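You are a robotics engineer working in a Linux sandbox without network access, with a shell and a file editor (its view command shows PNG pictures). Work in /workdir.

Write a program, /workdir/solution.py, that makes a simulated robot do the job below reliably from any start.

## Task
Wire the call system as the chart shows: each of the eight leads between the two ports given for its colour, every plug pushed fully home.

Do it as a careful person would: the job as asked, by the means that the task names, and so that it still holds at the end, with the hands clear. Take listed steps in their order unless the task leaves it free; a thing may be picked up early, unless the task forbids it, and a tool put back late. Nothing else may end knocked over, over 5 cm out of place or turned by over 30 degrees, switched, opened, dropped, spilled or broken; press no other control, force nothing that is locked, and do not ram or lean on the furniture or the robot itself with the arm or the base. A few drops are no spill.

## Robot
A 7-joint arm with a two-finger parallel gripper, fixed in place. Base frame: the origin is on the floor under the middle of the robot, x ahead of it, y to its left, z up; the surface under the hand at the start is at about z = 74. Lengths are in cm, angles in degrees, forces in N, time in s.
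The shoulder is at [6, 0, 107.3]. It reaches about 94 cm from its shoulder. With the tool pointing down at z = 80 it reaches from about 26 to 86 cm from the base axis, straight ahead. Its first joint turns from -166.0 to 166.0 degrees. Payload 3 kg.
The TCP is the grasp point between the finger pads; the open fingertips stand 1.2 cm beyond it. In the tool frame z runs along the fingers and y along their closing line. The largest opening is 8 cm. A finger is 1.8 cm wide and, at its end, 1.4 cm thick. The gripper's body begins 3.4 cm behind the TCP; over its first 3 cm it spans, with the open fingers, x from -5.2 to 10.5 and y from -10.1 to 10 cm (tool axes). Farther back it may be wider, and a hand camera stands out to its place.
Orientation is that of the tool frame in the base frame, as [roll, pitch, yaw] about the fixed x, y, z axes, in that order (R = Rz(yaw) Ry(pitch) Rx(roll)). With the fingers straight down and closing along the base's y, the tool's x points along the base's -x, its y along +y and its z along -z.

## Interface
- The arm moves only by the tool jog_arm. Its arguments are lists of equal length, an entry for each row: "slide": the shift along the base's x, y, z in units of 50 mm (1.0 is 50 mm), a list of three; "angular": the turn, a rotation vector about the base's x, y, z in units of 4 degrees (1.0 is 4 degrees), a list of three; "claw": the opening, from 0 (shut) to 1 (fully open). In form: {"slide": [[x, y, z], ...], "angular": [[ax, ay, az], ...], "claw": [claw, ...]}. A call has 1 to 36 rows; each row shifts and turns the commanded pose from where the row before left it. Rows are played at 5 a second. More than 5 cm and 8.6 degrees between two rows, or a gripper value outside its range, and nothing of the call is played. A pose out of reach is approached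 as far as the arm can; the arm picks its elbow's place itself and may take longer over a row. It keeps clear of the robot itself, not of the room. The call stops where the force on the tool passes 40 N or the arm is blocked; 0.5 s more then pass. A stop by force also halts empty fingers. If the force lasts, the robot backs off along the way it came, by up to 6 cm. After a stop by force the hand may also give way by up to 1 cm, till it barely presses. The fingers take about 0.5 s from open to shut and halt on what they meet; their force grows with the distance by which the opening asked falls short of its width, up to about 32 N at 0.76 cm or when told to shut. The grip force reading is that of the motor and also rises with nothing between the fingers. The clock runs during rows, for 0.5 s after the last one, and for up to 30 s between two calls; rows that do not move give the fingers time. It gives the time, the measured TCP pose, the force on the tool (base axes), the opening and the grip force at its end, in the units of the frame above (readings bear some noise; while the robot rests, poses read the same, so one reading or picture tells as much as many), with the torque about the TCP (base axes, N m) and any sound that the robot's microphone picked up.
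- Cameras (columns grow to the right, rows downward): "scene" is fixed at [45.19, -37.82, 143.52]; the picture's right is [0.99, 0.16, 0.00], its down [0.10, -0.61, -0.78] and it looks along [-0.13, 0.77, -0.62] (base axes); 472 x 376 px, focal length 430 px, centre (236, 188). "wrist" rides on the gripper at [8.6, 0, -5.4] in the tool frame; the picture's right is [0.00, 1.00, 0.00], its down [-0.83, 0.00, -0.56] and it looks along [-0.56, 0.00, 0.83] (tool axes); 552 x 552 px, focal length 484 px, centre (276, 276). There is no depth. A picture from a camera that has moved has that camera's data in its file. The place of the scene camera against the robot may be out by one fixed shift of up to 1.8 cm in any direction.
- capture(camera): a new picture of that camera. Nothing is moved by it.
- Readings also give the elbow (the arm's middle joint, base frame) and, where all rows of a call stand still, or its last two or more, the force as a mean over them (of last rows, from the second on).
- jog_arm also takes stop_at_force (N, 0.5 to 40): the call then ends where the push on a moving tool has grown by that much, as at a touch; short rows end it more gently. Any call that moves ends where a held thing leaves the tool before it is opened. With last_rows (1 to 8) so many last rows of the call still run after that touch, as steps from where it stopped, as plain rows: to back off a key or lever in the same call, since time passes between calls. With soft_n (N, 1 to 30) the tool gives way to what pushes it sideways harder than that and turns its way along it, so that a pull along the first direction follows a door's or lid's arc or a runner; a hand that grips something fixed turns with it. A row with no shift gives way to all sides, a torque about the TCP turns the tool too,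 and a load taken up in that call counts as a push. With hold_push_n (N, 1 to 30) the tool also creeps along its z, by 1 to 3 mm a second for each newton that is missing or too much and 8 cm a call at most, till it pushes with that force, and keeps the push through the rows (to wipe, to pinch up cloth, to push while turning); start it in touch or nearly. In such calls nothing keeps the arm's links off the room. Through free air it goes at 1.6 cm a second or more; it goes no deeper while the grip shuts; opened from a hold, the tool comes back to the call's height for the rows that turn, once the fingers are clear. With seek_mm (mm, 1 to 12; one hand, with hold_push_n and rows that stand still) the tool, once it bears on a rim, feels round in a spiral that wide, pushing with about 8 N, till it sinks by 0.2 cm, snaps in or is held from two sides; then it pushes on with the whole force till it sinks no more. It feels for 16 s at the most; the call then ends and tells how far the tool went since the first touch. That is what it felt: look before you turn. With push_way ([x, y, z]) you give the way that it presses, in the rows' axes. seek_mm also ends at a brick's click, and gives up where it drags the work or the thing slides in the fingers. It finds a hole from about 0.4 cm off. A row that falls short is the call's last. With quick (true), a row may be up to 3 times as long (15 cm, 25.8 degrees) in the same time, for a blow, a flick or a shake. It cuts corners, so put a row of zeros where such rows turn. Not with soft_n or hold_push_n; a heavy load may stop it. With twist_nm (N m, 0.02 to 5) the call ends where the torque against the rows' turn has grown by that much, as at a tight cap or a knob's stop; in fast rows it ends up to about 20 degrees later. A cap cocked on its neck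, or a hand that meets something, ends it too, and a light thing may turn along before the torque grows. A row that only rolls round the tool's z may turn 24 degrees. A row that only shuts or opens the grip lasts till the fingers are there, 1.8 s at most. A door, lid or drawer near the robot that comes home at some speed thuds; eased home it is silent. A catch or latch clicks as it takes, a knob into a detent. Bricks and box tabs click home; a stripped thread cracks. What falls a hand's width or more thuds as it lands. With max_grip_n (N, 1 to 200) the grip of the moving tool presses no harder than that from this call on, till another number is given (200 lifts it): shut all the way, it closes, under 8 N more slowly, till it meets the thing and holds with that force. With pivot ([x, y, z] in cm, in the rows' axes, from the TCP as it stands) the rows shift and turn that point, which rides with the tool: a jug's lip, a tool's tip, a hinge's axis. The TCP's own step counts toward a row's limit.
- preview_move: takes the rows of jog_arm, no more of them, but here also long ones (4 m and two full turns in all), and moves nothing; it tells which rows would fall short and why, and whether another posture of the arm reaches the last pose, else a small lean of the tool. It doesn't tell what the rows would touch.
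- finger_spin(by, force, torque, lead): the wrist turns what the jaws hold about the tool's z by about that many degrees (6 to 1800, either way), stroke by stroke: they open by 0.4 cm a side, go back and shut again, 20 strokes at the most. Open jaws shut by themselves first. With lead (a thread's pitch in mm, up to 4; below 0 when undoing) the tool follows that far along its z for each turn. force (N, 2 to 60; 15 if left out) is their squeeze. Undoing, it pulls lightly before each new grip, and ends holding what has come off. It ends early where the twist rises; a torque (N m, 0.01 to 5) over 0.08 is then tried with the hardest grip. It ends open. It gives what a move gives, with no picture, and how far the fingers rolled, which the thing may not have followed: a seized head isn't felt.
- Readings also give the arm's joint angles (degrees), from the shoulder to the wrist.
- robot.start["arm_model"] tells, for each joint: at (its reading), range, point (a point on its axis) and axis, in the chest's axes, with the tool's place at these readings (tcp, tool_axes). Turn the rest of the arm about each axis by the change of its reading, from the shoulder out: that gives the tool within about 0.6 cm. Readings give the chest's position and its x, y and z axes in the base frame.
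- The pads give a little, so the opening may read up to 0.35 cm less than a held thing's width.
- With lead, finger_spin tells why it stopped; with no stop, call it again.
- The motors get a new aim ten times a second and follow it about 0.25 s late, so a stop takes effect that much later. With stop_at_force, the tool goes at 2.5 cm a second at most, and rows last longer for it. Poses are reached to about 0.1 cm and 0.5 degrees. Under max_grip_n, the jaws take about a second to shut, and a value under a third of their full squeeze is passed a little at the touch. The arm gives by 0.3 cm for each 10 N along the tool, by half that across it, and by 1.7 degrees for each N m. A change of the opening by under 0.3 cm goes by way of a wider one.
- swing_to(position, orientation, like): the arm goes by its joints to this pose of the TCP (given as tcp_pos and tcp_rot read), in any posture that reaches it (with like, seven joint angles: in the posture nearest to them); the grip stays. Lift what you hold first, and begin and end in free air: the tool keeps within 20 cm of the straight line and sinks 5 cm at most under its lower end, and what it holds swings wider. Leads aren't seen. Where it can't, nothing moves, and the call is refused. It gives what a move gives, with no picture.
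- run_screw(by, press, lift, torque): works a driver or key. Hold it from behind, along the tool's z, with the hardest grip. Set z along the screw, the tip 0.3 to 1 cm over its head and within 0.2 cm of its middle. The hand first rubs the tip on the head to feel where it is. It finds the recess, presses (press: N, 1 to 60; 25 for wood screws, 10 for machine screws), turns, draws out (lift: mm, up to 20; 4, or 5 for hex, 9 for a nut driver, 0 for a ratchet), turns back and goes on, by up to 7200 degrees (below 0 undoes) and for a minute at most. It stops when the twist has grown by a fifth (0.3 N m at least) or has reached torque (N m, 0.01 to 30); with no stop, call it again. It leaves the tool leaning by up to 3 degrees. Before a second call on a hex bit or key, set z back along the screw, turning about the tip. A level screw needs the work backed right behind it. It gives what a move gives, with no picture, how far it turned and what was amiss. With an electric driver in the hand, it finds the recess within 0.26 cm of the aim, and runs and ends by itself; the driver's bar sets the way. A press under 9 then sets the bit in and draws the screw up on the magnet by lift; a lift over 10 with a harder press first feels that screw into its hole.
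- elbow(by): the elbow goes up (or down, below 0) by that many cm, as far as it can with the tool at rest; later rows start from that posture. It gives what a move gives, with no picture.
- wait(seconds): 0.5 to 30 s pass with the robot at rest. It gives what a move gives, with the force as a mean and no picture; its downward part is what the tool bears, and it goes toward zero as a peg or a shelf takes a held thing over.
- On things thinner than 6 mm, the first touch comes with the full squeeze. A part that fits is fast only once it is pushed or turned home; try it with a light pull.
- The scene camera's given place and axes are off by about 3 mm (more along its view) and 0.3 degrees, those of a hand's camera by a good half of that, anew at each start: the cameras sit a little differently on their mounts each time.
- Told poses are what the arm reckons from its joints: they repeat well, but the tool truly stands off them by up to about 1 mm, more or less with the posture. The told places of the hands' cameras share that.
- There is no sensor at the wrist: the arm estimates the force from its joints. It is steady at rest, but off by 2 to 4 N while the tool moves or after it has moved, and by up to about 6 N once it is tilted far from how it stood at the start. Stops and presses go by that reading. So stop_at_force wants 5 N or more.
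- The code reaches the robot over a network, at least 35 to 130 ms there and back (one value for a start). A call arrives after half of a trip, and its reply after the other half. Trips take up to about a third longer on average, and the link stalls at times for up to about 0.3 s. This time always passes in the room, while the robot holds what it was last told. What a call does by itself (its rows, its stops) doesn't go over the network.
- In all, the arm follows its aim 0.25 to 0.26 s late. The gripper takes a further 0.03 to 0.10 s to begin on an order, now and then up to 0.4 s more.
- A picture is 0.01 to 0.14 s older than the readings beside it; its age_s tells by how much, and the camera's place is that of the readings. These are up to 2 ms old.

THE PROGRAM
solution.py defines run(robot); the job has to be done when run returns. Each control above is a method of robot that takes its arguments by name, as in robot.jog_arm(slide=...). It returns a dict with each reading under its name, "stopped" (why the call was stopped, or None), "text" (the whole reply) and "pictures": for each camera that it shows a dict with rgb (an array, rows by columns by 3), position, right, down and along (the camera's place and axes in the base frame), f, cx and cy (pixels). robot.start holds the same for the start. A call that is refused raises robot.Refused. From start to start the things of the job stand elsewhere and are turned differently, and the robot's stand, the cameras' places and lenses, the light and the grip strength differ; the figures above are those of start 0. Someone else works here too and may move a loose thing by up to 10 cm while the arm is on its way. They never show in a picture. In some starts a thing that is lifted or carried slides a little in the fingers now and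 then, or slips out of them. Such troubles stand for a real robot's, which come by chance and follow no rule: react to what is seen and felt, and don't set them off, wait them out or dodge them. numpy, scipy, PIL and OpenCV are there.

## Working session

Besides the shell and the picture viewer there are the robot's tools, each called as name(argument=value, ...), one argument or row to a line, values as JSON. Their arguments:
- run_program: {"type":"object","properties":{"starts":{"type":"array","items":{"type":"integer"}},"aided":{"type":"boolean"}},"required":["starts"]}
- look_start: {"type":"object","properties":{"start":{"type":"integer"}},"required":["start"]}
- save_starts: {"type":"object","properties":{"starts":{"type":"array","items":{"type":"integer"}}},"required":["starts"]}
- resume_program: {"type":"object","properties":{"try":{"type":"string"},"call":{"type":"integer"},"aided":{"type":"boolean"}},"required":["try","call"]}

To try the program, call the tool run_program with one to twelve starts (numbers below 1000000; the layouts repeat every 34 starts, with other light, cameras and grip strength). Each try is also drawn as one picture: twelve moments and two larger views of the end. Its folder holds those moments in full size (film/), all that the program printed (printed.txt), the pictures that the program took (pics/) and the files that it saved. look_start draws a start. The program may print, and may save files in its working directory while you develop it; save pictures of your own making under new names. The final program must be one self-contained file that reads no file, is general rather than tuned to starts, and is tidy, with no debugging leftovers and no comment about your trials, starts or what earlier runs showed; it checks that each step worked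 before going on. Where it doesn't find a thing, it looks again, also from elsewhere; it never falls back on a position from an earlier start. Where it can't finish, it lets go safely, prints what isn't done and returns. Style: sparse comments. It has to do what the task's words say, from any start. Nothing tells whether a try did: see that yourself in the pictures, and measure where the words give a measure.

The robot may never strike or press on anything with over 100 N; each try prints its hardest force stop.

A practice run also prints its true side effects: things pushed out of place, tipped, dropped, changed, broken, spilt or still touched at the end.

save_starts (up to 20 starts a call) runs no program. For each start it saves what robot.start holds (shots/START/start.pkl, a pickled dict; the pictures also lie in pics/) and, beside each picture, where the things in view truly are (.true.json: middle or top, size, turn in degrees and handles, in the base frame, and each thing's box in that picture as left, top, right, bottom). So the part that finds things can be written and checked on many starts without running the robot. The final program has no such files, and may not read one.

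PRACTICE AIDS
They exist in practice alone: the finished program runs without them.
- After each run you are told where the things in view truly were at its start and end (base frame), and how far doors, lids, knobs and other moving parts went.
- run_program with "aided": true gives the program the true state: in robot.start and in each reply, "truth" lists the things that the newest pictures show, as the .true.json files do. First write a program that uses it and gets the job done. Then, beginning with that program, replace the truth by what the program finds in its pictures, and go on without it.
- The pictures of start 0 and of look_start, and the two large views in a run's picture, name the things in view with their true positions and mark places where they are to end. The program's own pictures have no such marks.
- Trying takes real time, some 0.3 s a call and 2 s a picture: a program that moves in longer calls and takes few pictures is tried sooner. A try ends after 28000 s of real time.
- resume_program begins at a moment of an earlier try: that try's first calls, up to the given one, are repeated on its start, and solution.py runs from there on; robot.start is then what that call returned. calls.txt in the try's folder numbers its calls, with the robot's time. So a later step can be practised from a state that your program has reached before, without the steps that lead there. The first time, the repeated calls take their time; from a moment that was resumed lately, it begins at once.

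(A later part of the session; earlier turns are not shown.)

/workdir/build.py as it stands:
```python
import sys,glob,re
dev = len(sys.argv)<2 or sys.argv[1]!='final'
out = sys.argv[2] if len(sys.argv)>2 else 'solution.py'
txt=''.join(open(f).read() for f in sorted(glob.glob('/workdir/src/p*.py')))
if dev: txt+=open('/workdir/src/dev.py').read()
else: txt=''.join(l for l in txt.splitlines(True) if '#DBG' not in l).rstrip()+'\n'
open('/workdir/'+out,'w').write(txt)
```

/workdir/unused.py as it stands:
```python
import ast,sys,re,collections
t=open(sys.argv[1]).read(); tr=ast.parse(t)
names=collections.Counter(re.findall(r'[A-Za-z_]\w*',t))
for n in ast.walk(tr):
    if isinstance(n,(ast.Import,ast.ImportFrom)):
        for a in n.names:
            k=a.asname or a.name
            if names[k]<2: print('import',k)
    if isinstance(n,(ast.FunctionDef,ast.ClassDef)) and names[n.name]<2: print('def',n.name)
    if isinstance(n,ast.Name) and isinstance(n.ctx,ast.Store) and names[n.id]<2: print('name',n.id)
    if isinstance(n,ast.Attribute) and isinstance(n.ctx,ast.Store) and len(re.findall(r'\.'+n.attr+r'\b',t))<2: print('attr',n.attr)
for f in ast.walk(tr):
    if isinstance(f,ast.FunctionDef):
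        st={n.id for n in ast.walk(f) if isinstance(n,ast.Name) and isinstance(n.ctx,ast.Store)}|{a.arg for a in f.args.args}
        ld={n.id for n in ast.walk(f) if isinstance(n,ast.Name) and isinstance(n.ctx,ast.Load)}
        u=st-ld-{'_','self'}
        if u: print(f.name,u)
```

View /workdir/v/e2.png

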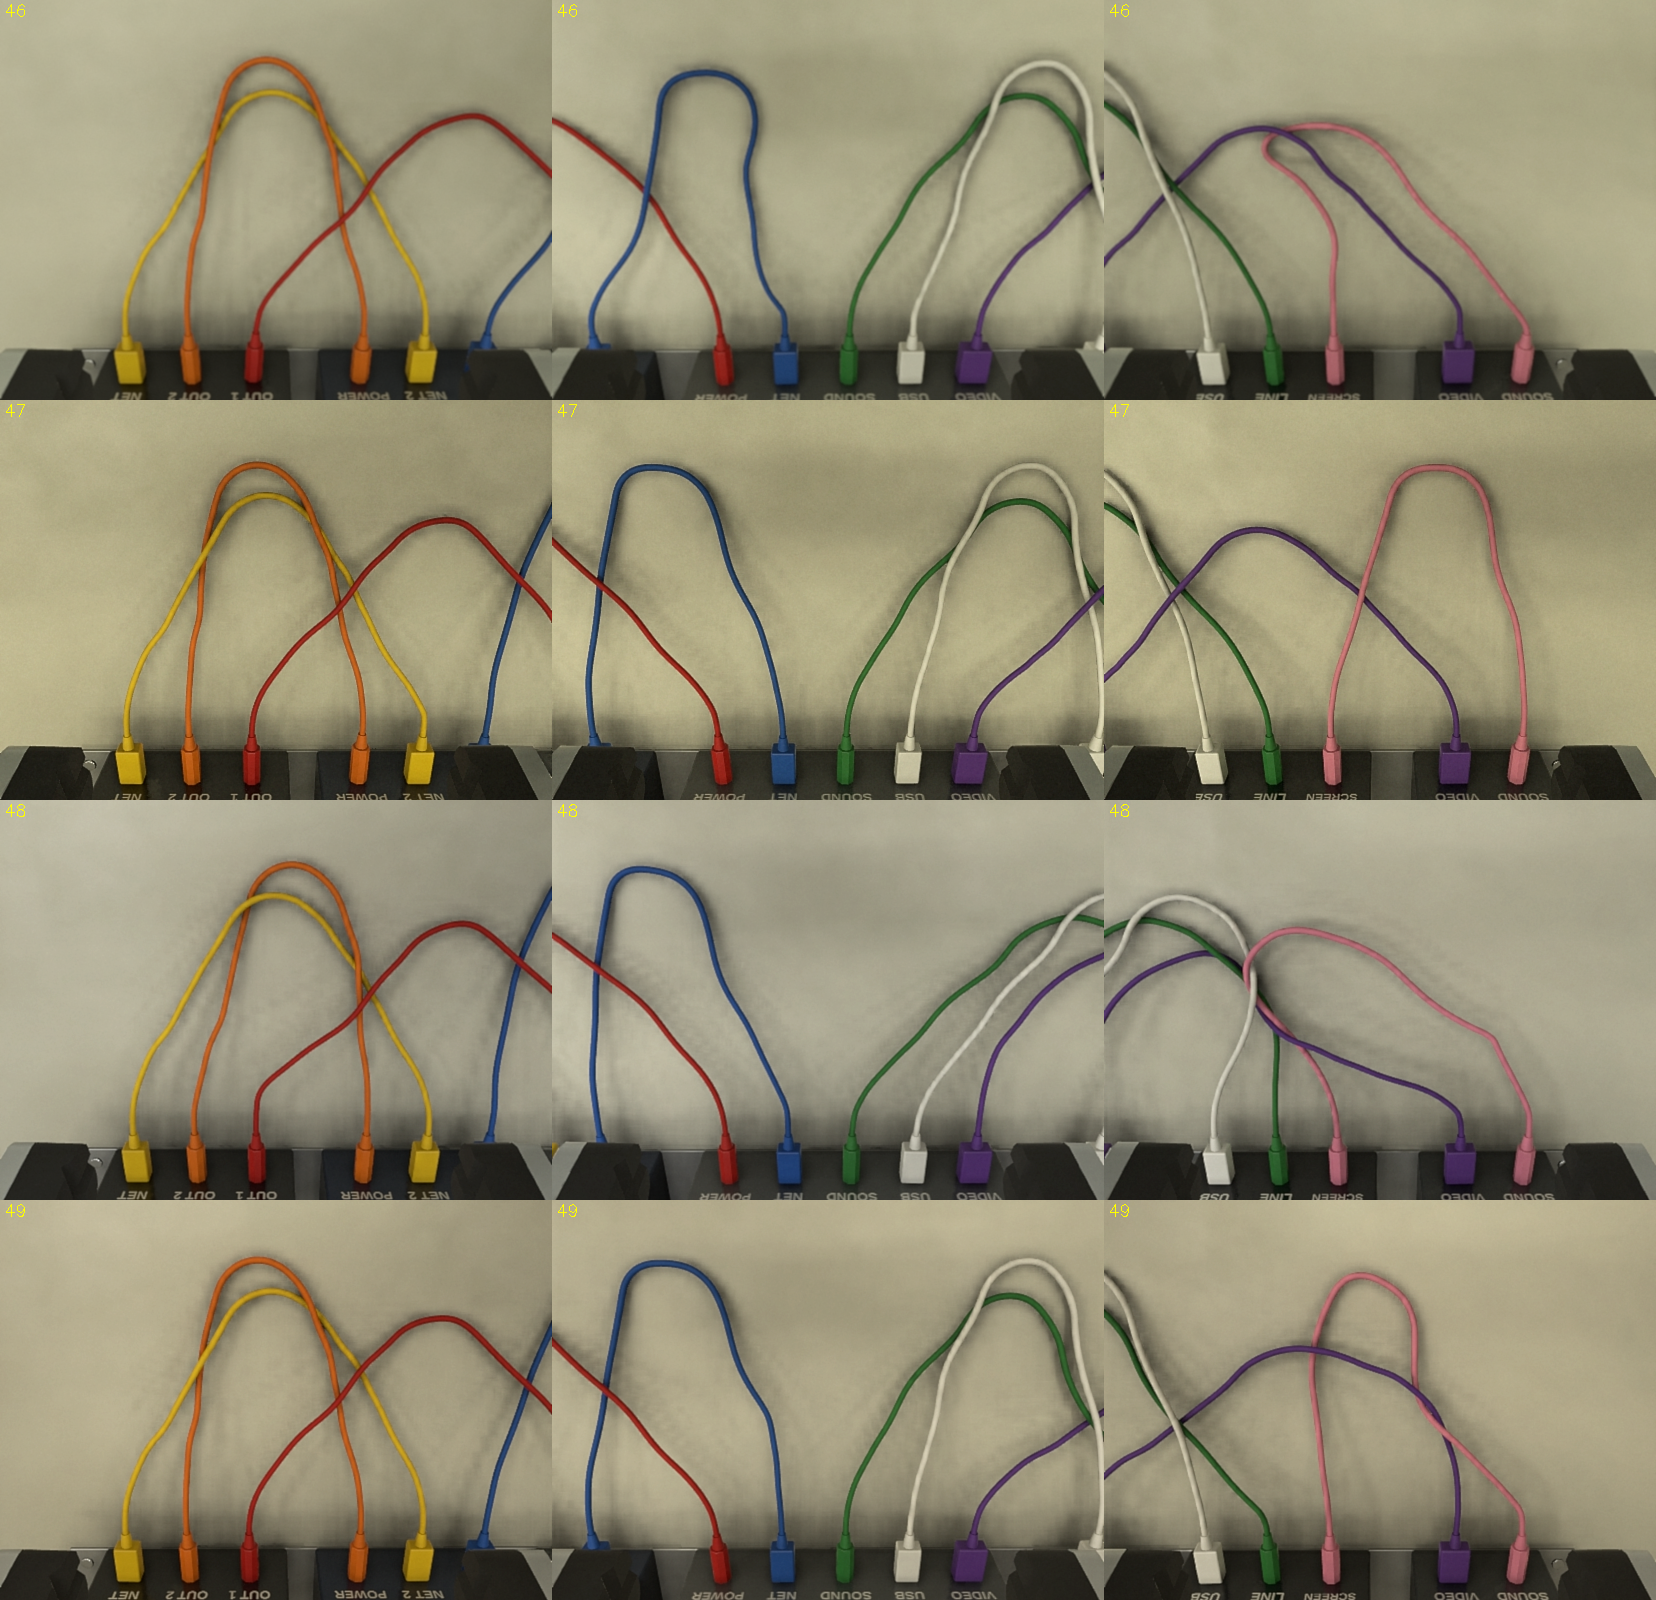

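```bash
cd /workdir && python3 build.py final && python3 -c "import solution" && grep -n "DBG\|log(\|open(\|pickle\|truth\|traceback" solution.py; awk 'length>120' solution.py | wc -l; wc -l solution.py; python3 unused.py solution.py; grep -n "#" solution.py | cut -c1-150
```

```text
118:        image = np.log(blur(view.rgb.astype(np.float32), 1.0) + 4)
158:    grey = np.log(view.rgb.astype(np.float32).mean(2) + 8)
279:        r, g, b = np.moveaxis(np.log(blur(balanced * (1 - vivid[..., None]), 1.6) + 2), -1, 0)
0
1336 solution.py
def run
16:# y from, y to, depth, height
34:# Size of the plug's body, length of its metal tip, and the outline of the port (height 0: round).
42:# Hue and saturation, with the table taken as grey.
110:# ---------------------------------------------------------------- finding the rack
236:# ---------------------------------------------------------------- seeing the leads
274:        # White differs from the table mainly by being a little bluer.
377:                    # Its shaded sides take on the table's tint, and its metal tip may pass for white.
519:# ---------------------------------------------------------------- the arm and its hand
524:# A hand pose has its axes x ahead (away from the camera), y along the closing line and z up the fingers.
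678:# ---------------------------------------------------------------- choosing a hold
680:# The shut fingers come down at entry, slide over to hover, open to gap, and sink to pose.
774:# ---------------------------------------------------------------- the job
778:# Something to do with the plug that was seen at guess; blocker is the port to free when such moves lead nowhere.
812:        # For each lead: all its tries, its tries and tows since it last got further, and where it was laid down.
817:    # -------- looking
978:            # Dragged low, the fingers should pull rather than push, and not catch a lead, least of all a plugged one.
995:    # -------- handling
1174:        # The fingers turn the plug into line and centre it. One that isn't flat is only laid down before its port.
1226:            # A plug near the rack is hard to get away once its twin is in.
```

run_program(
  starts=[88,89,90,91,92,93,94,95,96,97,98,99],
)

```text
start 88: the program ran to its end; ended at 1034 s after 482 calls; force stops 0; side effects: none; picture: runs/039_start88/film.png
truly, at the start (base frame, cm): white lead middle [10.7, 62.9, 74.3]; white plug middle [18.0, 72.4, 74.6], turned -48.0 degrees; white plug middle [21.0, 69.1, 74.6], turned -48.0 degrees; pink lead middle [19.7, 53.4, 74.3]; pink plug middle [25.5, 64.2, 74.6], turned -39.0 degrees; pink plug middle [29.0, 61.4, 74.6], turned -39.0 degrees; purple lead middle [18.0, 40.6, 74.3]; purple plug middle [25.2, 50.2, 74.6], turned -47.0 degrees; purple plug middle [28.2, 47.0, 74.6], turned -47.0 degrees; green lead middle [34.9, 37.6, 74.3]; green plug middle [37.2, 49.6, 74.6], turned -22.0 degrees; green plug middle [41.3, 48.1, 74.6], turned -22.0 degrees; red lead middle [40.8, 26.6, 74.5];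 red plug middle [40.0, 38.3, 74.6], turned -174.0 degrees; red plug middle [45.8, 36.7, 74.6], turned 146.0 degrees; blue lead middle [40.2, 31.1, 74.5]
truly, at the end (base frame, cm): white lead middle [30.7, 48.8, 75.7]; white plug middle [34.3, 61.3, 77.4], turned -44.0 degrees; white plug middle [43.4, 52.3, 77.5], turned -45.0 degrees; pink lead middle [15.8, 63.8, 75.6]; pink plug middle [19.4, 76.6, 77.5], turned -45.0 degrees; pink plug middle [28.6, 67.5, 77.5], turned -45.0 degrees; purple lead middle [24.5, 57.3, 75.8]; purple plug middle [22.4, 73.2, 77.5], turned -45.0 degrees; purple plug middle [40.3, 55.3, 77.5], turned -46.0 degrees; green lead middle [31.4, 49.4, 75.8]; green plug middle [31.5, 64.4, 77.5], turned -44.0 degrees; green plug middle [46.6, 49.4, 77.5], turned -46.0 degrees; red lead middle [54.3, 29.0, 76.2]; red plug middle [52.5, 43.1, 77.4], turned 137.0 degrees; red plug middle [69.7, 26.0, 77.5], turned 133.0 degrees; blue lead middle [50.5, 32.7, 75.7]
All eight leads are plugged in.

start 89: the program ran to its end; ended at 1097 s after 562 calls; force stops 0; side effects: none; picture: runs/039_start89/film.png
truly, at the start (base frame, cm): white lead middle [41.1, 49.0, 74.3]; white plug middle [53.3, 50.9, 74.6], turned -86.0 degrees; white plug middle [52.5, 46.1, 74.6], turned -97.0 degrees; pink lead middle [52.1, 51.4, 74.3]; pink plug middle [64.8, 49.7, 74.6], turned -110.0 degrees; pink plug middle [62.2, 45.8, 74.6], turned -98.0 degrees; purple lead middle [44.1, 30.4, 74.4]; purple plug middle [56.2, 30.4, 74.6], turned -101.0 degrees; purple plug middle [55.3, 26.4, 74.6], turned -102.0 degrees; green lead middle [50.6, 27.0, 74.3]; green plug middle [62.9, 25.0, 74.6], turned -110.0 degrees; green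 plug middle [61.0, 21.0, 74.6], turned -105.0 degrees; red lead middle [46.4, 13.3, 74.3]; red plug middle [58.4, 12.6, 74.6], turned -104.0 degrees; red plug middle [57.3, 8.3, 74.6], turned -104.0 degrees; blue lead middle [48.7, -3.4, 74.3]
truly, at the end (base frame, cm): white lead middle [56.3, 28.2, 75.7]; white plug middle [67.6, 34.1, 77.5], turned -90.0 degrees; white plug middle [67.6, 21.3, 77.5], turned -90.0 degrees; pink lead middle [56.3, 49.2, 75.7]; pink plug middle [67.9, 55.5, 77.5], turned -91.0 degrees; pink plug middle [67.9, 42.5, 77.5], turned -90.0 degrees; purple lead middle [58.3, 36.5, 76.3]; purple plug middle [67.6, 51.0, 77.5], turned -90.0 degrees; purple plug middle [67.6, 25.6, 77.6], turned -89.0 degrees; green lead middle [57.9, 29.6, 75.9]; green plug middle [67.9, 38.3, 77.5], turned -90.0 degrees; green plug middle [67.9, 17.0, 77.5], turned -91.0 degrees; red lead middle [57.9, -2.2, 76.4]; red plug middle [67.7, 8.4, 77.4], turned -90.0 degrees; red plug middle [67.6, -16.0, 77.6], turned -91.0 degrees; blue lead middle [56.7, 4.2, 75.8]
All eight leads are plugged in.

start 90: the program ran to its end; ended at 1672 s after 845 calls; force stops 2, the hardest at 40 N; side effects: none; picture: runs/039_start90/film.png
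truly, at the start (base frame, cm): white lead middle [40.5, 37.8, 74.3]; white plug middle [50.7, 44.0, 74.6], turned -69.0 degrees; white plug middle [52.3, 39.9, 74.6], turned -69.0 degrees; pink lead middle [40.5, 26.4, 74.3]; pink plug middle [52.7, 27.7, 74.6], turned -94.0 degrees; pink plug middle [52.4, 23.3, 74.6], turned -94.0 degrees; purple lead middle [38.4, 17.4, 74.3]; purple plug middle [50.1, 19.9, 74.6], turned -89.0 degrees; purple plug middle [50.2, 15.5, 74.6], turned -89.0 degrees; green lead middle [35.7, 1.8, 74.3]; green plug middle [45.3, 9.6, 74.6], turned -61.0 degrees; green plug middle [47.4, 5.7, 74.6], turned -61.0 degrees; red lead middle [40.3, -7.7, 74.3]; red plug middle [50.1, -0.7, 74.6], turned -66.0 degrees; red plug middle [51.9, -4.7, 74.6], turned -66.0 degrees; blue lead middle [35.0, -19.0, 74.4]
truly, at the end (base frame, cm): white lead middle [46.2, 12.7, 75.8]; white plug middle [57.6, 19.1, 77.6], turned -90.0 degrees; pink lead middle [46.3, 34.0, 75.6]; pink plug middle [57.9, 40.5, 77.5], turned -90.0 degrees; pink plug middle [57.9, 27.5, 77.5], turned -90.0 degrees; purple lead middle [47.9, 23.2, 75.8]; purple plug middle [57.6, 36.0, 77.5], turned -89.0 degrees; purple plug middle [57.6, 10.7, 77.5], turned -90.0 degrees; green lead middle [47.1, 12.6, 75.7]; green plug middle [57.9, 23.3, 77.5], turned -90.0 degrees; red plug middle [57.5, -30.8, 77.5], turned -94.0 degrees; orange plug middle [57.7, -35.2, 77.5], turned -90.0 degrees; yellow lead middle [47.1, -29.3, 76.0]; yellow plug middle [57.9, -39.4, 77.5], turned -90.0 degrees
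All eight leads are plugged in.

start 91: the program ran to its end; ended at 1023 s after 483 calls; force stops 0; side effects: none; picture: runs/039_start91/film.png
truly, at the start (base frame, cm): white lead middle [37.4, 54.5, 74.3]; white plug middle [49.3, 55.8, 74.6], turned -94.0 degrees; white plug middle [49.0, 51.4, 74.6], turned -94.0 degrees; pink lead middle [47.0, 48.3, 74.3]; pink plug middle [59.4, 48.4, 74.6], turned -105.0 degrees; pink plug middle [58.3, 44.2, 74.6], turned -105.0 degrees; purple lead middle [41.7, 30.7, 74.3]; purple plug middle [53.5, 33.0, 74.6], turned -89.0 degrees; purple plug middle [53.5, 28.6, 74.6], turned -89.0 degrees; green lead middle [44.9, 18.0, 74.3]; green plug middle [54.8, 24.0, 74.6], turned -58.0 degrees; green plug middle [57.2, 20.3, 74.6], turned -58.0 degrees; red lead middle [38.6, 11.3, 74.3]; red plug middle [49.6, 16.1, 74.6], turned -77.0 degrees; red plug middle [50.6, 11.8, 74.6], turned -77.0 degrees; blue lead middle [47.1, 4.3, 74.3]
truly, at the end (base frame, cm): white lead middle [51.2, 27.8, 75.9]; white plug middle [62.6, 34.1, 77.6], turned -89.0 degrees; white plug middle [62.6, 21.3, 77.5], turned -90.0 degrees; pink lead middle [51.3, 48.2, 75.7]; pink plug middle [62.9, 55.5, 77.5], turned -90.0 degrees; pink plug middle [62.9, 42.5, 77.5], turned -90.0 degrees; purple lead middle [53.0, 37.8, 76.0]; purple plug middle [62.6, 51.0, 77.5], turned -90.0 degrees; purple plug middle [62.6, 25.7, 77.5], turned -91.0 degrees; green lead middle [52.2, 28.6, 75.7]; green plug middle [62.9, 38.3, 77.5], turned -90.0 degrees; green plug middle [62.9, 17.0, 77.5], turned -91.0 degrees; red lead middle [52.6, -3.0, 75.8]; red plug middle [62.7, 8.4, 77.5], turned -90.0 degrees; red plug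 middle [62.6, -15.9, 77.5], turned -93.0 degrees; blue lead middle [52.5, 3.2, 75.6]
All eight leads are plugged in.

start 92: the program ran to its end; ended at 1028 s after 511 calls; force stops 0; side effects: none; picture: runs/039_start92/film.png
truly, at the start (base frame, cm): white lead middle [42.0, 42.3, 74.3]; white plug middle [52.9, 48.0, 74.6], turned -69.0 degrees; white plug middle [53.6, 43.9, 74.6], turned -73.0 degrees; pink lead middle [39.0, 36.7, 74.3]; pink plug middle [50.5, 38.4, 74.6], turned -94.0 degrees; pink plug middle [51.5, 34.7, 74.6], turned -90.0 degrees; purple lead middle [39.6, 27.0, 74.3]; purple plug middle [51.5, 28.5, 74.6], turned -93.0 degrees; purple plug middle [51.3, 24.1, 74.6], turned -93.0 degrees; green lead middle [37.3, 12.3, 74.4]; green plug middle [47.7, 18.5, 74.6], turned -73.0 degrees; green plug middle [49.6, 14.4, 74.6], turned -72.0 degrees; red lead middle [37.0, 10.4, 74.4]; red plug middle [49.0, 9.0, 74.6], turned -111.0 degrees; red plug middle [47.6, 4.8, 74.6], turned -104.0 degrees; blue lead middle [32.6, -4.6, 74.3]
truly, at the end (base frame, cm): white lead middle [46.7, 24.8, 75.6]; white plug middle [57.6, 29.1, 77.5], turned -91.0 degrees; white plug middle [57.6, 16.3, 77.5], turned -90.0 degrees; pink lead middle [49.0, 39.2, 76.1]; pink plug middle [57.9, 50.5, 77.5], turned -89.0 degrees; pink plug middle [57.9, 37.5, 77.5], turned -90.0 degrees; purple lead middle [47.9, 33.2, 76.0]; purple plug middle [57.6, 46.0, 77.5], turned -90.0 degrees; purple plug middle [57.6, 20.6, 77.5], turned -90.0 degrees; green lead middle [52.1, 16.6, 76.1]; green plug middle [57.9, 33.2, 77.5], turned -88.0 degrees; green plug middle [57.9, 12.0, 77.5], turned -89.0 degrees; red lead middle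 [51.8, -4.0, 76.6]; red plug middle [57.7, 3.4, 77.6], turned -89.0 degrees; red plug middle [57.7, -20.9, 77.5], turned -94.0 degrees; blue lead middle [46.2, 1.2, 75.9]
All eight leads are plugged in.

start 93: the program ran to its end; ended at 1046 s after 471 calls; force stops 0; side effects: none; picture: runs/039_start93/film.png
truly, at the start (base frame, cm): white lead middle [46.0, 48.2, 74.3]; white plug middle [54.7, 56.4, 74.6], turned -57.0 degrees; white plug middle [57.1, 52.7, 74.6], turned -57.0 degrees; pink lead middle [39.2, 38.2, 74.2]; pink plug middle [51.1, 41.3, 74.6], turned -86.0 degrees; pink plug middle [51.4, 36.9, 74.6], turned -86.0 degrees; purple lead middle [48.3, 29.8, 74.3]; purple plug middle [59.6, 33.8, 74.6], turned -81.0 degrees; purple plug middle [60.3, 29.5, 74.6], turned -81.0 degrees; green lead middle [45.4, 16.9, 74.3]; green plug middle [55.3, 24.0, 74.6], turned -65.0 degrees; green plug middle [57.2, 20.0, 74.6], turned -65.0 degrees; red lead middle [51.9, 5.9, 74.3]; red plug middle [63.2, 10.4, 74.6], turned -80.0 degrees; red plug middle [63.7, 5.9, 74.6], turned -75.0 degrees; blue lead middle [44.5, 1.0, 74.4]
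truly, at the end (base frame, cm): white lead middle [56.2, 27.6, 75.9]; white plug middle [67.6, 34.1, 77.5], turned -90.0 degrees; white plug middle [67.6, 21.3, 77.5], turned -90.0 degrees; pink lead middle [56.3, 49.3, 75.8]; pink plug middle [67.9, 55.5, 77.5], turned -90.0 degrees; pink plug middle [67.9, 42.5, 77.5], turned -90.0 degrees; purple lead middle [57.9, 38.3, 75.7]; purple plug middle [67.6, 51.0, 77.5], turned -90.0 degrees; purple plug middle [67.6, 25.7, 77.5], turned -90.0 degrees; green lead middle [57.1, 27.6, 75.8]; green plug middle [67.9, 38.3, 77.5], turned -90.0 degrees; green plug middle [67.9, 17.0, 77.5], turned -90.0 degrees; red lead middle [57.7, -3.7, 76.3]; red plug middle [67.7, 8.4, 77.6], turned -90.0 degrees; red plug middle [67.7, -16.0, 77.5], turned -90.0 degrees; blue lead middle [56.2, 6.1, 75.8]
All eight leads are plugged in.

start 94: the program ran to its end; ended at 970 s after 447 calls; force stops 0; side effects: none; picture: runs/039_start94/film.png
truly, at the start (base frame, cm): white lead middle [1.2, 50.1, 74.3]; white plug middle [8.7, 59.7, 74.6], turned -46.0 degrees; white plug middle [9.6, 57.7, 74.6], turned -30.0 degrees; pink lead middle [12.0, 52.9, 74.4]; pink plug middle [21.0, 61.0, 74.6], turned -55.0 degrees; pink plug middle [23.5, 57.6, 74.6], turned -59.0 degrees; purple lead middle [17.0, 41.7, 74.3]; purple plug middle [24.4, 51.2, 74.6], turned -48.0 degrees; purple plug middle [27.3, 47.9, 74.6], turned -48.0 degrees; green lead middle [22.2, 35.9, 74.3]; green plug middle [30.6, 44.8, 74.6], turned -54.0 degrees; green plug middle [33.2, 41.2, 74.6], turned -54.0 degrees; red lead middle [30.8, 32.6, 74.3]; red plug middle [40.0, 40.4, 74.6], turned -61.0 degrees; red plug middle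 [42.2, 36.5, 74.6], turned -61.0 degrees; blue lead middle [38.5, 19.5, 74.3]
truly, at the end (base frame, cm): white lead middle [26.6, 49.0, 77.6]; purple lead middle [22.4, 53.3, 76.2]; green lead middle [28.0, 45.8, 75.8]; red lead middle [53.9, 22.3, 76.7]; red plug middle [66.2, 22.3, 77.5], turned -43.0 degrees; blue lead middle [42.5, 30.0, 75.8]; blue plug middle [55.1, 33.8, 77.5], turned -45.0 degrees; orange lead middle [56.7, 15.9, 75.8]; orange plug middle [60.9, 27.7, 77.5], turned -45.0 degrees; orange plug middle [69.2, 19.4, 77.5], turned -45.0 degrees; yellow lead middle [57.5, 16.0, 75.8]; yellow plug middle [58.1, 30.8, 77.5], turned -44.0 degrees; yellow plug middle [72.3, 16.6, 77.5], turned -46.0 degrees
All eight leads are plugged in.

start 95: the program ran to its end; ended at 959 s after 435 calls; force stops 0; side effects: none; picture: runs/039_start95/film.png
truly, at the start (base frame, cm): white lead middle [3.6, 57.8, 74.3]; white plug middle [10.1, 67.9, 74.6], turned -43.0 degrees; white plug middle [13.3, 64.9, 74.6], turned -43.0 degrees; pink lead middle [18.1, 47.6, 74.5]; pink plug middle [16.5, 59.7, 74.6], turned -4.0 degrees; pink plug middle [20.3, 59.6, 74.6], turned -7.0 degrees; purple lead middle [21.1, 48.8, 74.4]; purple plug middle [30.6, 56.3, 74.6], turned -66.0 degrees; purple plug middle [32.5, 52.1, 74.6], turned -58.0 degrees; green lead middle [28.6, 42.2, 74.3]; green plug middle [38.0, 50.1, 74.6], turned -60.0 degrees; green plug middle [40.1, 46.3, 74.6], turned -60.0 degrees; red lead middle [35.6, 27.7, 74.3]; red plug middle [43.4, 36.8, 74.6], turned -51.0 degrees; red plug middle [46.2, 33.4, 74.6], turned -51.0 degrees; blue lead middle [47.6, 26.2, 74.3]
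truly, at the end (base frame, cm): pink plug middle [19.4, 76.6, 77.5], turned -44.0 degrees; purple plug middle [22.4, 73.2, 77.5], turned -44.0 degrees; red lead middle [54.0, 27.5, 76.1]; red plug middle [52.5, 43.2, 77.5], turned -45.0 degrees; red plug middle [69.8, 25.9, 77.5], turned -45.0 degrees; blue lead middle [46.0, 33.6, 75.7]; blue plug middle [49.6, 46.3, 77.5], turned -45.0 degrees; blue plug middle [58.7, 37.3, 77.5], turned -45.0 degrees; orange lead middle [62.1, 19.0, 76.2]; orange plug middle [64.5, 31.2, 77.6], turned 136.0 degrees; orange plug middle [72.7, 22.9, 77.5], turned 136.0 degrees; yellow lead middle [60.8, 19.8, 75.8]; yellow plug middle [61.6, 34.3, 77.5], turned -45.0 degrees; yellow plug middle [75.8, 20.1, 77.5], turned -46.0 degrees
All eight leads are plugged in.

start 96: the program ran to its end; ended at 886 s after 413 calls; force stops 0; side effects: none; picture: runs/039_start96/film.png
truly, at the start (base frame, cm): white lead middle [2.7, 55.7, 74.3]; white plug middle [7.0, 66.9, 74.6], turned -32.0 degrees; white plug middle [10.8, 64.6, 74.6], turned -32.0 degrees; pink lead middle [11.7, 55.7, 74.3]; pink plug middle [18.4, 66.0, 74.6], turned -44.0 degrees; pink plug middle [21.6, 62.9, 74.6], turned -44.0 degrees; purple lead middle [13.0, 41.5, 74.3]; purple plug middle [19.7, 51.5, 74.6], turned -45.0 degrees; purple plug middle [22.8, 48.4, 74.6], turned -45.0 degrees; green lead middle [22.6, 42.8, 74.3]; green plug middle [31.6, 51.4, 74.6], turned -63.0 degrees; green plug middle [33.5, 47.5, 74.6], turned -63.0 degrees; red lead middle [32.4, 33.9, 74.3]; red plug middle [43.1, 39.3, 74.6], turned -74.0 degrees; red plug middle [44.3, 35.1, 74.6], turned -74.0 degrees; blue lead middle [33.9,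 17.6, 74.3]
truly, at the end (base frame, cm): white lead middle [23.5, 49.3, 75.7]; white plug middle [27.2, 61.3, 77.4], turned -45.0 degrees; white plug middle [36.3, 52.3, 77.5], turned -45.0 degrees; pink lead middle [8.9, 63.6, 75.6]; pink plug middle [12.3, 76.6, 77.5], turned -45.0 degrees; pink plug middle [21.5, 67.5, 77.5], turned -45.0 degrees; purple lead middle [17.4, 57.5, 75.9]; purple plug middle [15.3, 73.3, 77.5], turned -45.0 degrees; purple plug middle [33.2, 55.3, 77.5], turned -46.0 degrees; green lead middle [24.5, 49.2, 75.8]; green plug middle [24.5, 64.5, 77.5], turned -45.0 degrees; green plug middle [39.5, 49.4, 77.5], turned -45.0 degrees; red lead middle [46.9, 27.5, 76.3]; red plug middle [45.4, 43.2, 77.5], turned -45.0 degrees; red plug middle [62.7, 25.9, 77.5], turned -45.0 degrees; blue lead middle [38.9, 33.5, 75.7]
All eight leads are plugged in.

start 97: the program ran to its end; ended at 1051 s after 519 calls; force stops 0; side effects: none; picture: runs/039_start97/film.png
truly, at the start (base frame, cm): white lead middle [36.0, 40.5, 74.3]; white plug middle [48.0, 41.4, 74.6], turned -96.0 degrees; white plug middle [47.5, 37.1, 74.6], turned -96.0 degrees; pink lead middle [46.8, 42.4, 74.4]; pink plug middle [59.0, 43.6, 74.6], turned -97.0 degrees; pink plug middle [58.5, 39.2, 74.6], turned -97.0 degrees; purple lead middle [47.4, 25.6, 74.4]; purple plug middle [59.3, 26.2, 74.6], turned -102.0 degrees; purple plug middle [58.4, 21.9, 74.6], turned -102.0 degrees; green lead middle [39.5, 25.8, 74.3]; green plug middle [51.5, 23.2, 74.6], turned -113.0 degrees; green plug middle [49.8, 19.1, 74.6], turned -113.0 degrees; red lead middle [47.3, 11.6, 74.3]; red plug middle [58.3, 16.6, 74.6], turned -76.0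 degrees; blue lead middle [43.8, 4.6, 74.3]; blue plug middle [56.1, 6.3, 74.6], turned -90.0 degrees
truly, at the end (base frame, cm): white lead middle [51.3, 27.9, 75.8]; white plug middle [62.7, 34.1, 77.5], turned -90.0 degrees; white plug middle [62.6, 21.3, 77.5], turned -90.0 degrees; pink lead middle [51.3, 49.1, 75.7]; purple lead middle [52.8, 37.8, 76.1]; purple plug middle [62.6, 51.0, 77.5], turned -89.0 degrees; purple plug middle [62.6, 25.7, 77.5], turned -93.0 degrees; green lead middle [52.3, 27.4, 76.0]; red lead middle [52.6, -3.8, 76.2]; red plug middle [62.7, -16.0, 77.5], turned -91.0 degrees; blue lead middle [51.3, 5.9, 75.7]; blue plug middle [62.8, -0.1, 77.5], turned -90.0 degrees; orange lead middle [51.2, -14.4, 75.8]; orange plug middle [62.7, -8.5, 77.5], turned -90.0 degrees; orange plug middle [62.7, -20.2, 77.5], turned -90.0 degrees; yellow lead middle [52.0, -14.3, 75.8]
All eight leads are plugged in.

start 98: the program ran to its end; ended at 958 s after 450 calls; force stops 0; side effects: none; picture: runs/039_start98/film.png
truly, at the start (base frame, cm): white lead middle [-3.1, 54.4, 74.1]; white plug middle [4.6, 63.6, 74.6], turned -50.0 degrees; white plug middle [7.4, 60.2, 74.6], turned -50.0 degrees; pink lead middle [4.3, 50.9, 74.3]; pink plug middle [14.2, 58.3, 74.6], turned -63.0 degrees; pink plug middle [16.0, 54.3, 74.6], turned -64.0 degrees; purple lead middle [15.3, 57.5, 74.3]; purple plug middle [26.1, 62.7, 74.6], turned -75.0 degrees; purple plug middle [27.3, 58.5, 74.6], turned -75.0 degrees; green lead middle [23.1, 40.8, 74.3]; green plug middle [30.4, 50.6, 74.6], turned -47.0 degrees; green plug middle [33.4, 47.4, 74.6], turned -47.0 degrees; red lead middle [32.6, 34.8, 74.3];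 red plug middle [39.7, 44.5, 74.6], turned -47.0 degrees; red plug middle [42.7, 41.3, 74.6], turned -47.0 degrees; blue lead middle [42.0, 27.8, 74.3]
truly, at the end (base frame, cm): white lead middle [27.3, 52.2, 75.8]; white plug middle [30.8, 64.9, 77.5], turned -45.0 degrees; white plug middle [39.8, 55.8, 77.5], turned -45.0 degrees; pink lead middle [12.0, 67.4, 75.8]; pink plug middle [15.8, 80.2, 77.5], turned -45.0 degrees; pink plug middle [25.0, 70.9, 77.5], turned -45.0 degrees; purple lead middle [20.9, 61.0, 75.7]; purple plug middle [18.9, 76.8, 77.5], turned -44.0 degrees; purple plug middle [36.8, 58.9, 77.5], turned -46.0 degrees; green lead middle [28.0, 52.8, 75.8]; green plug middle [28.0, 68.0, 77.5], turned -45.0 degrees; green plug middle [43.1, 53.0, 77.5], turned -45.0 degrees; red lead middle [50.5, 31.1, 76.1]; red plug middle [49.0, 46.7, 77.5], turned -45.0 degrees; red plug middle [66.2, 29.5, 77.5], turned -45.0 degrees; blue lead middle [41.8, 38.0, 75.7]
All eight leads are plugged in.

start 99: the program ran to its end; ended at 1097 s after 509 calls; force stops 0; side effects: none; picture: runs/039_start99/film.png
truly, at the start (base frame, cm): white lead middle [37.4, 56.8, 74.3]; white plug middle [48.8, 53.0, 74.6], turned -119.0 degrees; white plug middle [46.7, 49.1, 74.6], turned -119.0 degrees; pink lead middle [41.6, 47.7, 74.3]; pink plug middle [53.3, 44.0, 74.6], turned -118.0 degrees; pink plug middle [51.2, 40.1, 74.6], turned -118.0 degrees; purple lead middle [37.6, 26.9, 74.5]; purple plug middle [48.0, 32.8, 74.6], turned -75.0 degrees; purple plug middle [49.6, 28.4, 74.6], turned -70.0 degrees; green lead middle [44.4, 25.7, 74.3]; green plug middle [56.5, 23.8, 74.6], turned -109.0 degrees; green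 plug middle [55.2, 19.6, 74.6], turned -108.0 degrees; red lead middle [47.2, 10.0, 74.3]; red plug middle [58.9, 12.9, 74.6], turned -87.0 degrees; red plug middle [59.1, 8.5, 74.6], turned -87.0 degrees; blue lead middle [45.7, 0.9, 74.3]
truly, at the end (base frame, cm): white lead middle [51.3, 28.2, 75.8]; white plug middle [62.6, 34.1, 77.5], turned -90.0 degrees; white plug middle [62.6, 21.3, 77.5], turned -90.0 degrees; pink lead middle [51.4, 47.5, 75.6]; pink plug middle [62.8, 55.5, 77.5], turned -89.0 degrees; pink plug middle [62.9, 42.5, 77.5], turned -90.0 degrees; purple lead middle [53.4, 37.6, 75.8]; purple plug middle [62.6, 51.0, 77.5], turned -90.0 degrees; purple plug middle [62.6, 25.7, 77.5], turned -91.0 degrees; green lead middle [52.1, 27.7, 75.8]; green plug middle [62.9, 38.3, 77.5], turned -90.0 degrees; green plug middle [62.9, 17.0, 77.5], turned -90.0 degrees; red lead middle [52.5, -3.2, 75.9]; red plug middle [62.7, 8.4, 77.5], turned -90.0 degrees; red plug middle [62.6, -15.8, 77.5], turned -94.0 degrees; blue lead middle [51.6, 5.6, 75.5]
All eight leads are plugged in.
```

```bash
cd /workdir && cat t25.py; grep -n "def seatings" -A45 src/p4_job.py | grep -n "DBG"; grep -h "seat " runs/038_start46/log.txt | tail -20
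```

```text
import sys,glob,re,numpy as np,collections
rows=collections.defaultdict(list)
for f in sorted(glob.glob('runs/%s_start*/log.txt'%sys.argv[1])):
    L=open(f).read().splitlines(); ev=[]
    for l in L:
        m=re.search(r' seat (.*?) \[(.*?)\] \[(.*?)\] (\S+)(.*)',l)
        if m:
            v=list(map(float,(m[2]+' '+m[3]+' '+m[4]).split())); rows[m[1]].append(v)
            if not(v[-1]>0.55 and v[0]>-0.25 and np.hypot(v[1],v[2])<0.3): ev.append('   %s %s %s %s'%(l.split()[0],m[1],v,m[5][:60]))
        elif re.search('PRESS|UNSEATED|PULL OUT| pop |pressed|Trace',l): ev.append('   '+l[:90])
    print(f.split('/')[1]); print('\n'.join(ev))
np.set_printoptions(precision=2,suppress=True,linewidth=150)
for p,v in rows.items(): print('%-15s'%p,np.median(v,0),np.percentile(v,10,axis=0)[[0,5]])
17:540-                log('seat', port, off, plug.pose[3:5], plug.quality, truth_near(self, home.colour, home.pos))  #DBG
30:553-            log('UNSEATED', port)  #DBG
44:567-        log('order', self.order)  #DBG
1301 #186 seat hub POWER [-0.01 0.04 0.10] [0.13 0.70] 0.84 
1306 #188 seat power OUT 1 [-0.06 0.26 0.05] [-3.94 0.19] 0.85 
1308 #189 seat power OUT 2 [-0.02 -0.00 -0.02] [0.40 0.69] 0.84 
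1308 #189 seat power NET [0.02 0.01 -0.01] [-0.10 0.58] 0.88 
1342 #194 seat sender SOUND [-0.03 -0.03 0.09] [0.48 1.46] 0.92 
1344 #195 seat sender VIDEO [0.08 -0.02 -0.18] [0.13 4.60] 0.92 
1347 #197 seat sound SCREEN [-0.08 -0.02 -0.03] [-0.07 3.70] 0.82 
1348 #198 seat sound LINE [0.05 -0.05 0.00] [0.52 1.55] 0.82 
1350 #199 seat sound USB [0.02 -0.03 0.15] [1.02 -4.46] 0.86 
1351 #200 seat computer VIDEO [0.04 0.05 -0.00] [-0.78 1.81] 0.89 
1353 #201 seat computer USB [0.15 -0.02 0.09] [1.40 -0.47] 0.83 
1354 #202 seat computer SOUND [0.04 0.05 -0.04] [-0.30 2.66] 0.83 
1356 #203 seat computer NET [0.08 0.02 0.01] [0.07 1.28] 0.85 
1357 #204 seat computer POWER [0.03 0.00 -0.06] [0.29 1.19] 0.83 
1360 #206 seat hub NET 1 [0.08 0.01 0.02] [0.14 0.45] 0.87 
1360 #206 seat hub NET 2 [0.02 -0.02 0.09] [0.54 0.82] 0.87 
1362 #207 seat hub POWER [-0.00 0.02 0.06] [0.17 0.85] 0.83 
1365 #209 seat power OUT 1 [-0.05 0.21 0.14] [-3.92 0.23] 0.85 
1368 #210 seat power OUT 2 [-0.08 -0.00 0.09] [0.47 0.97] 0.80 
1368 #210 seat power NET [0.05 0.04 0.07] [-0.05 0.74] 0.87 
```

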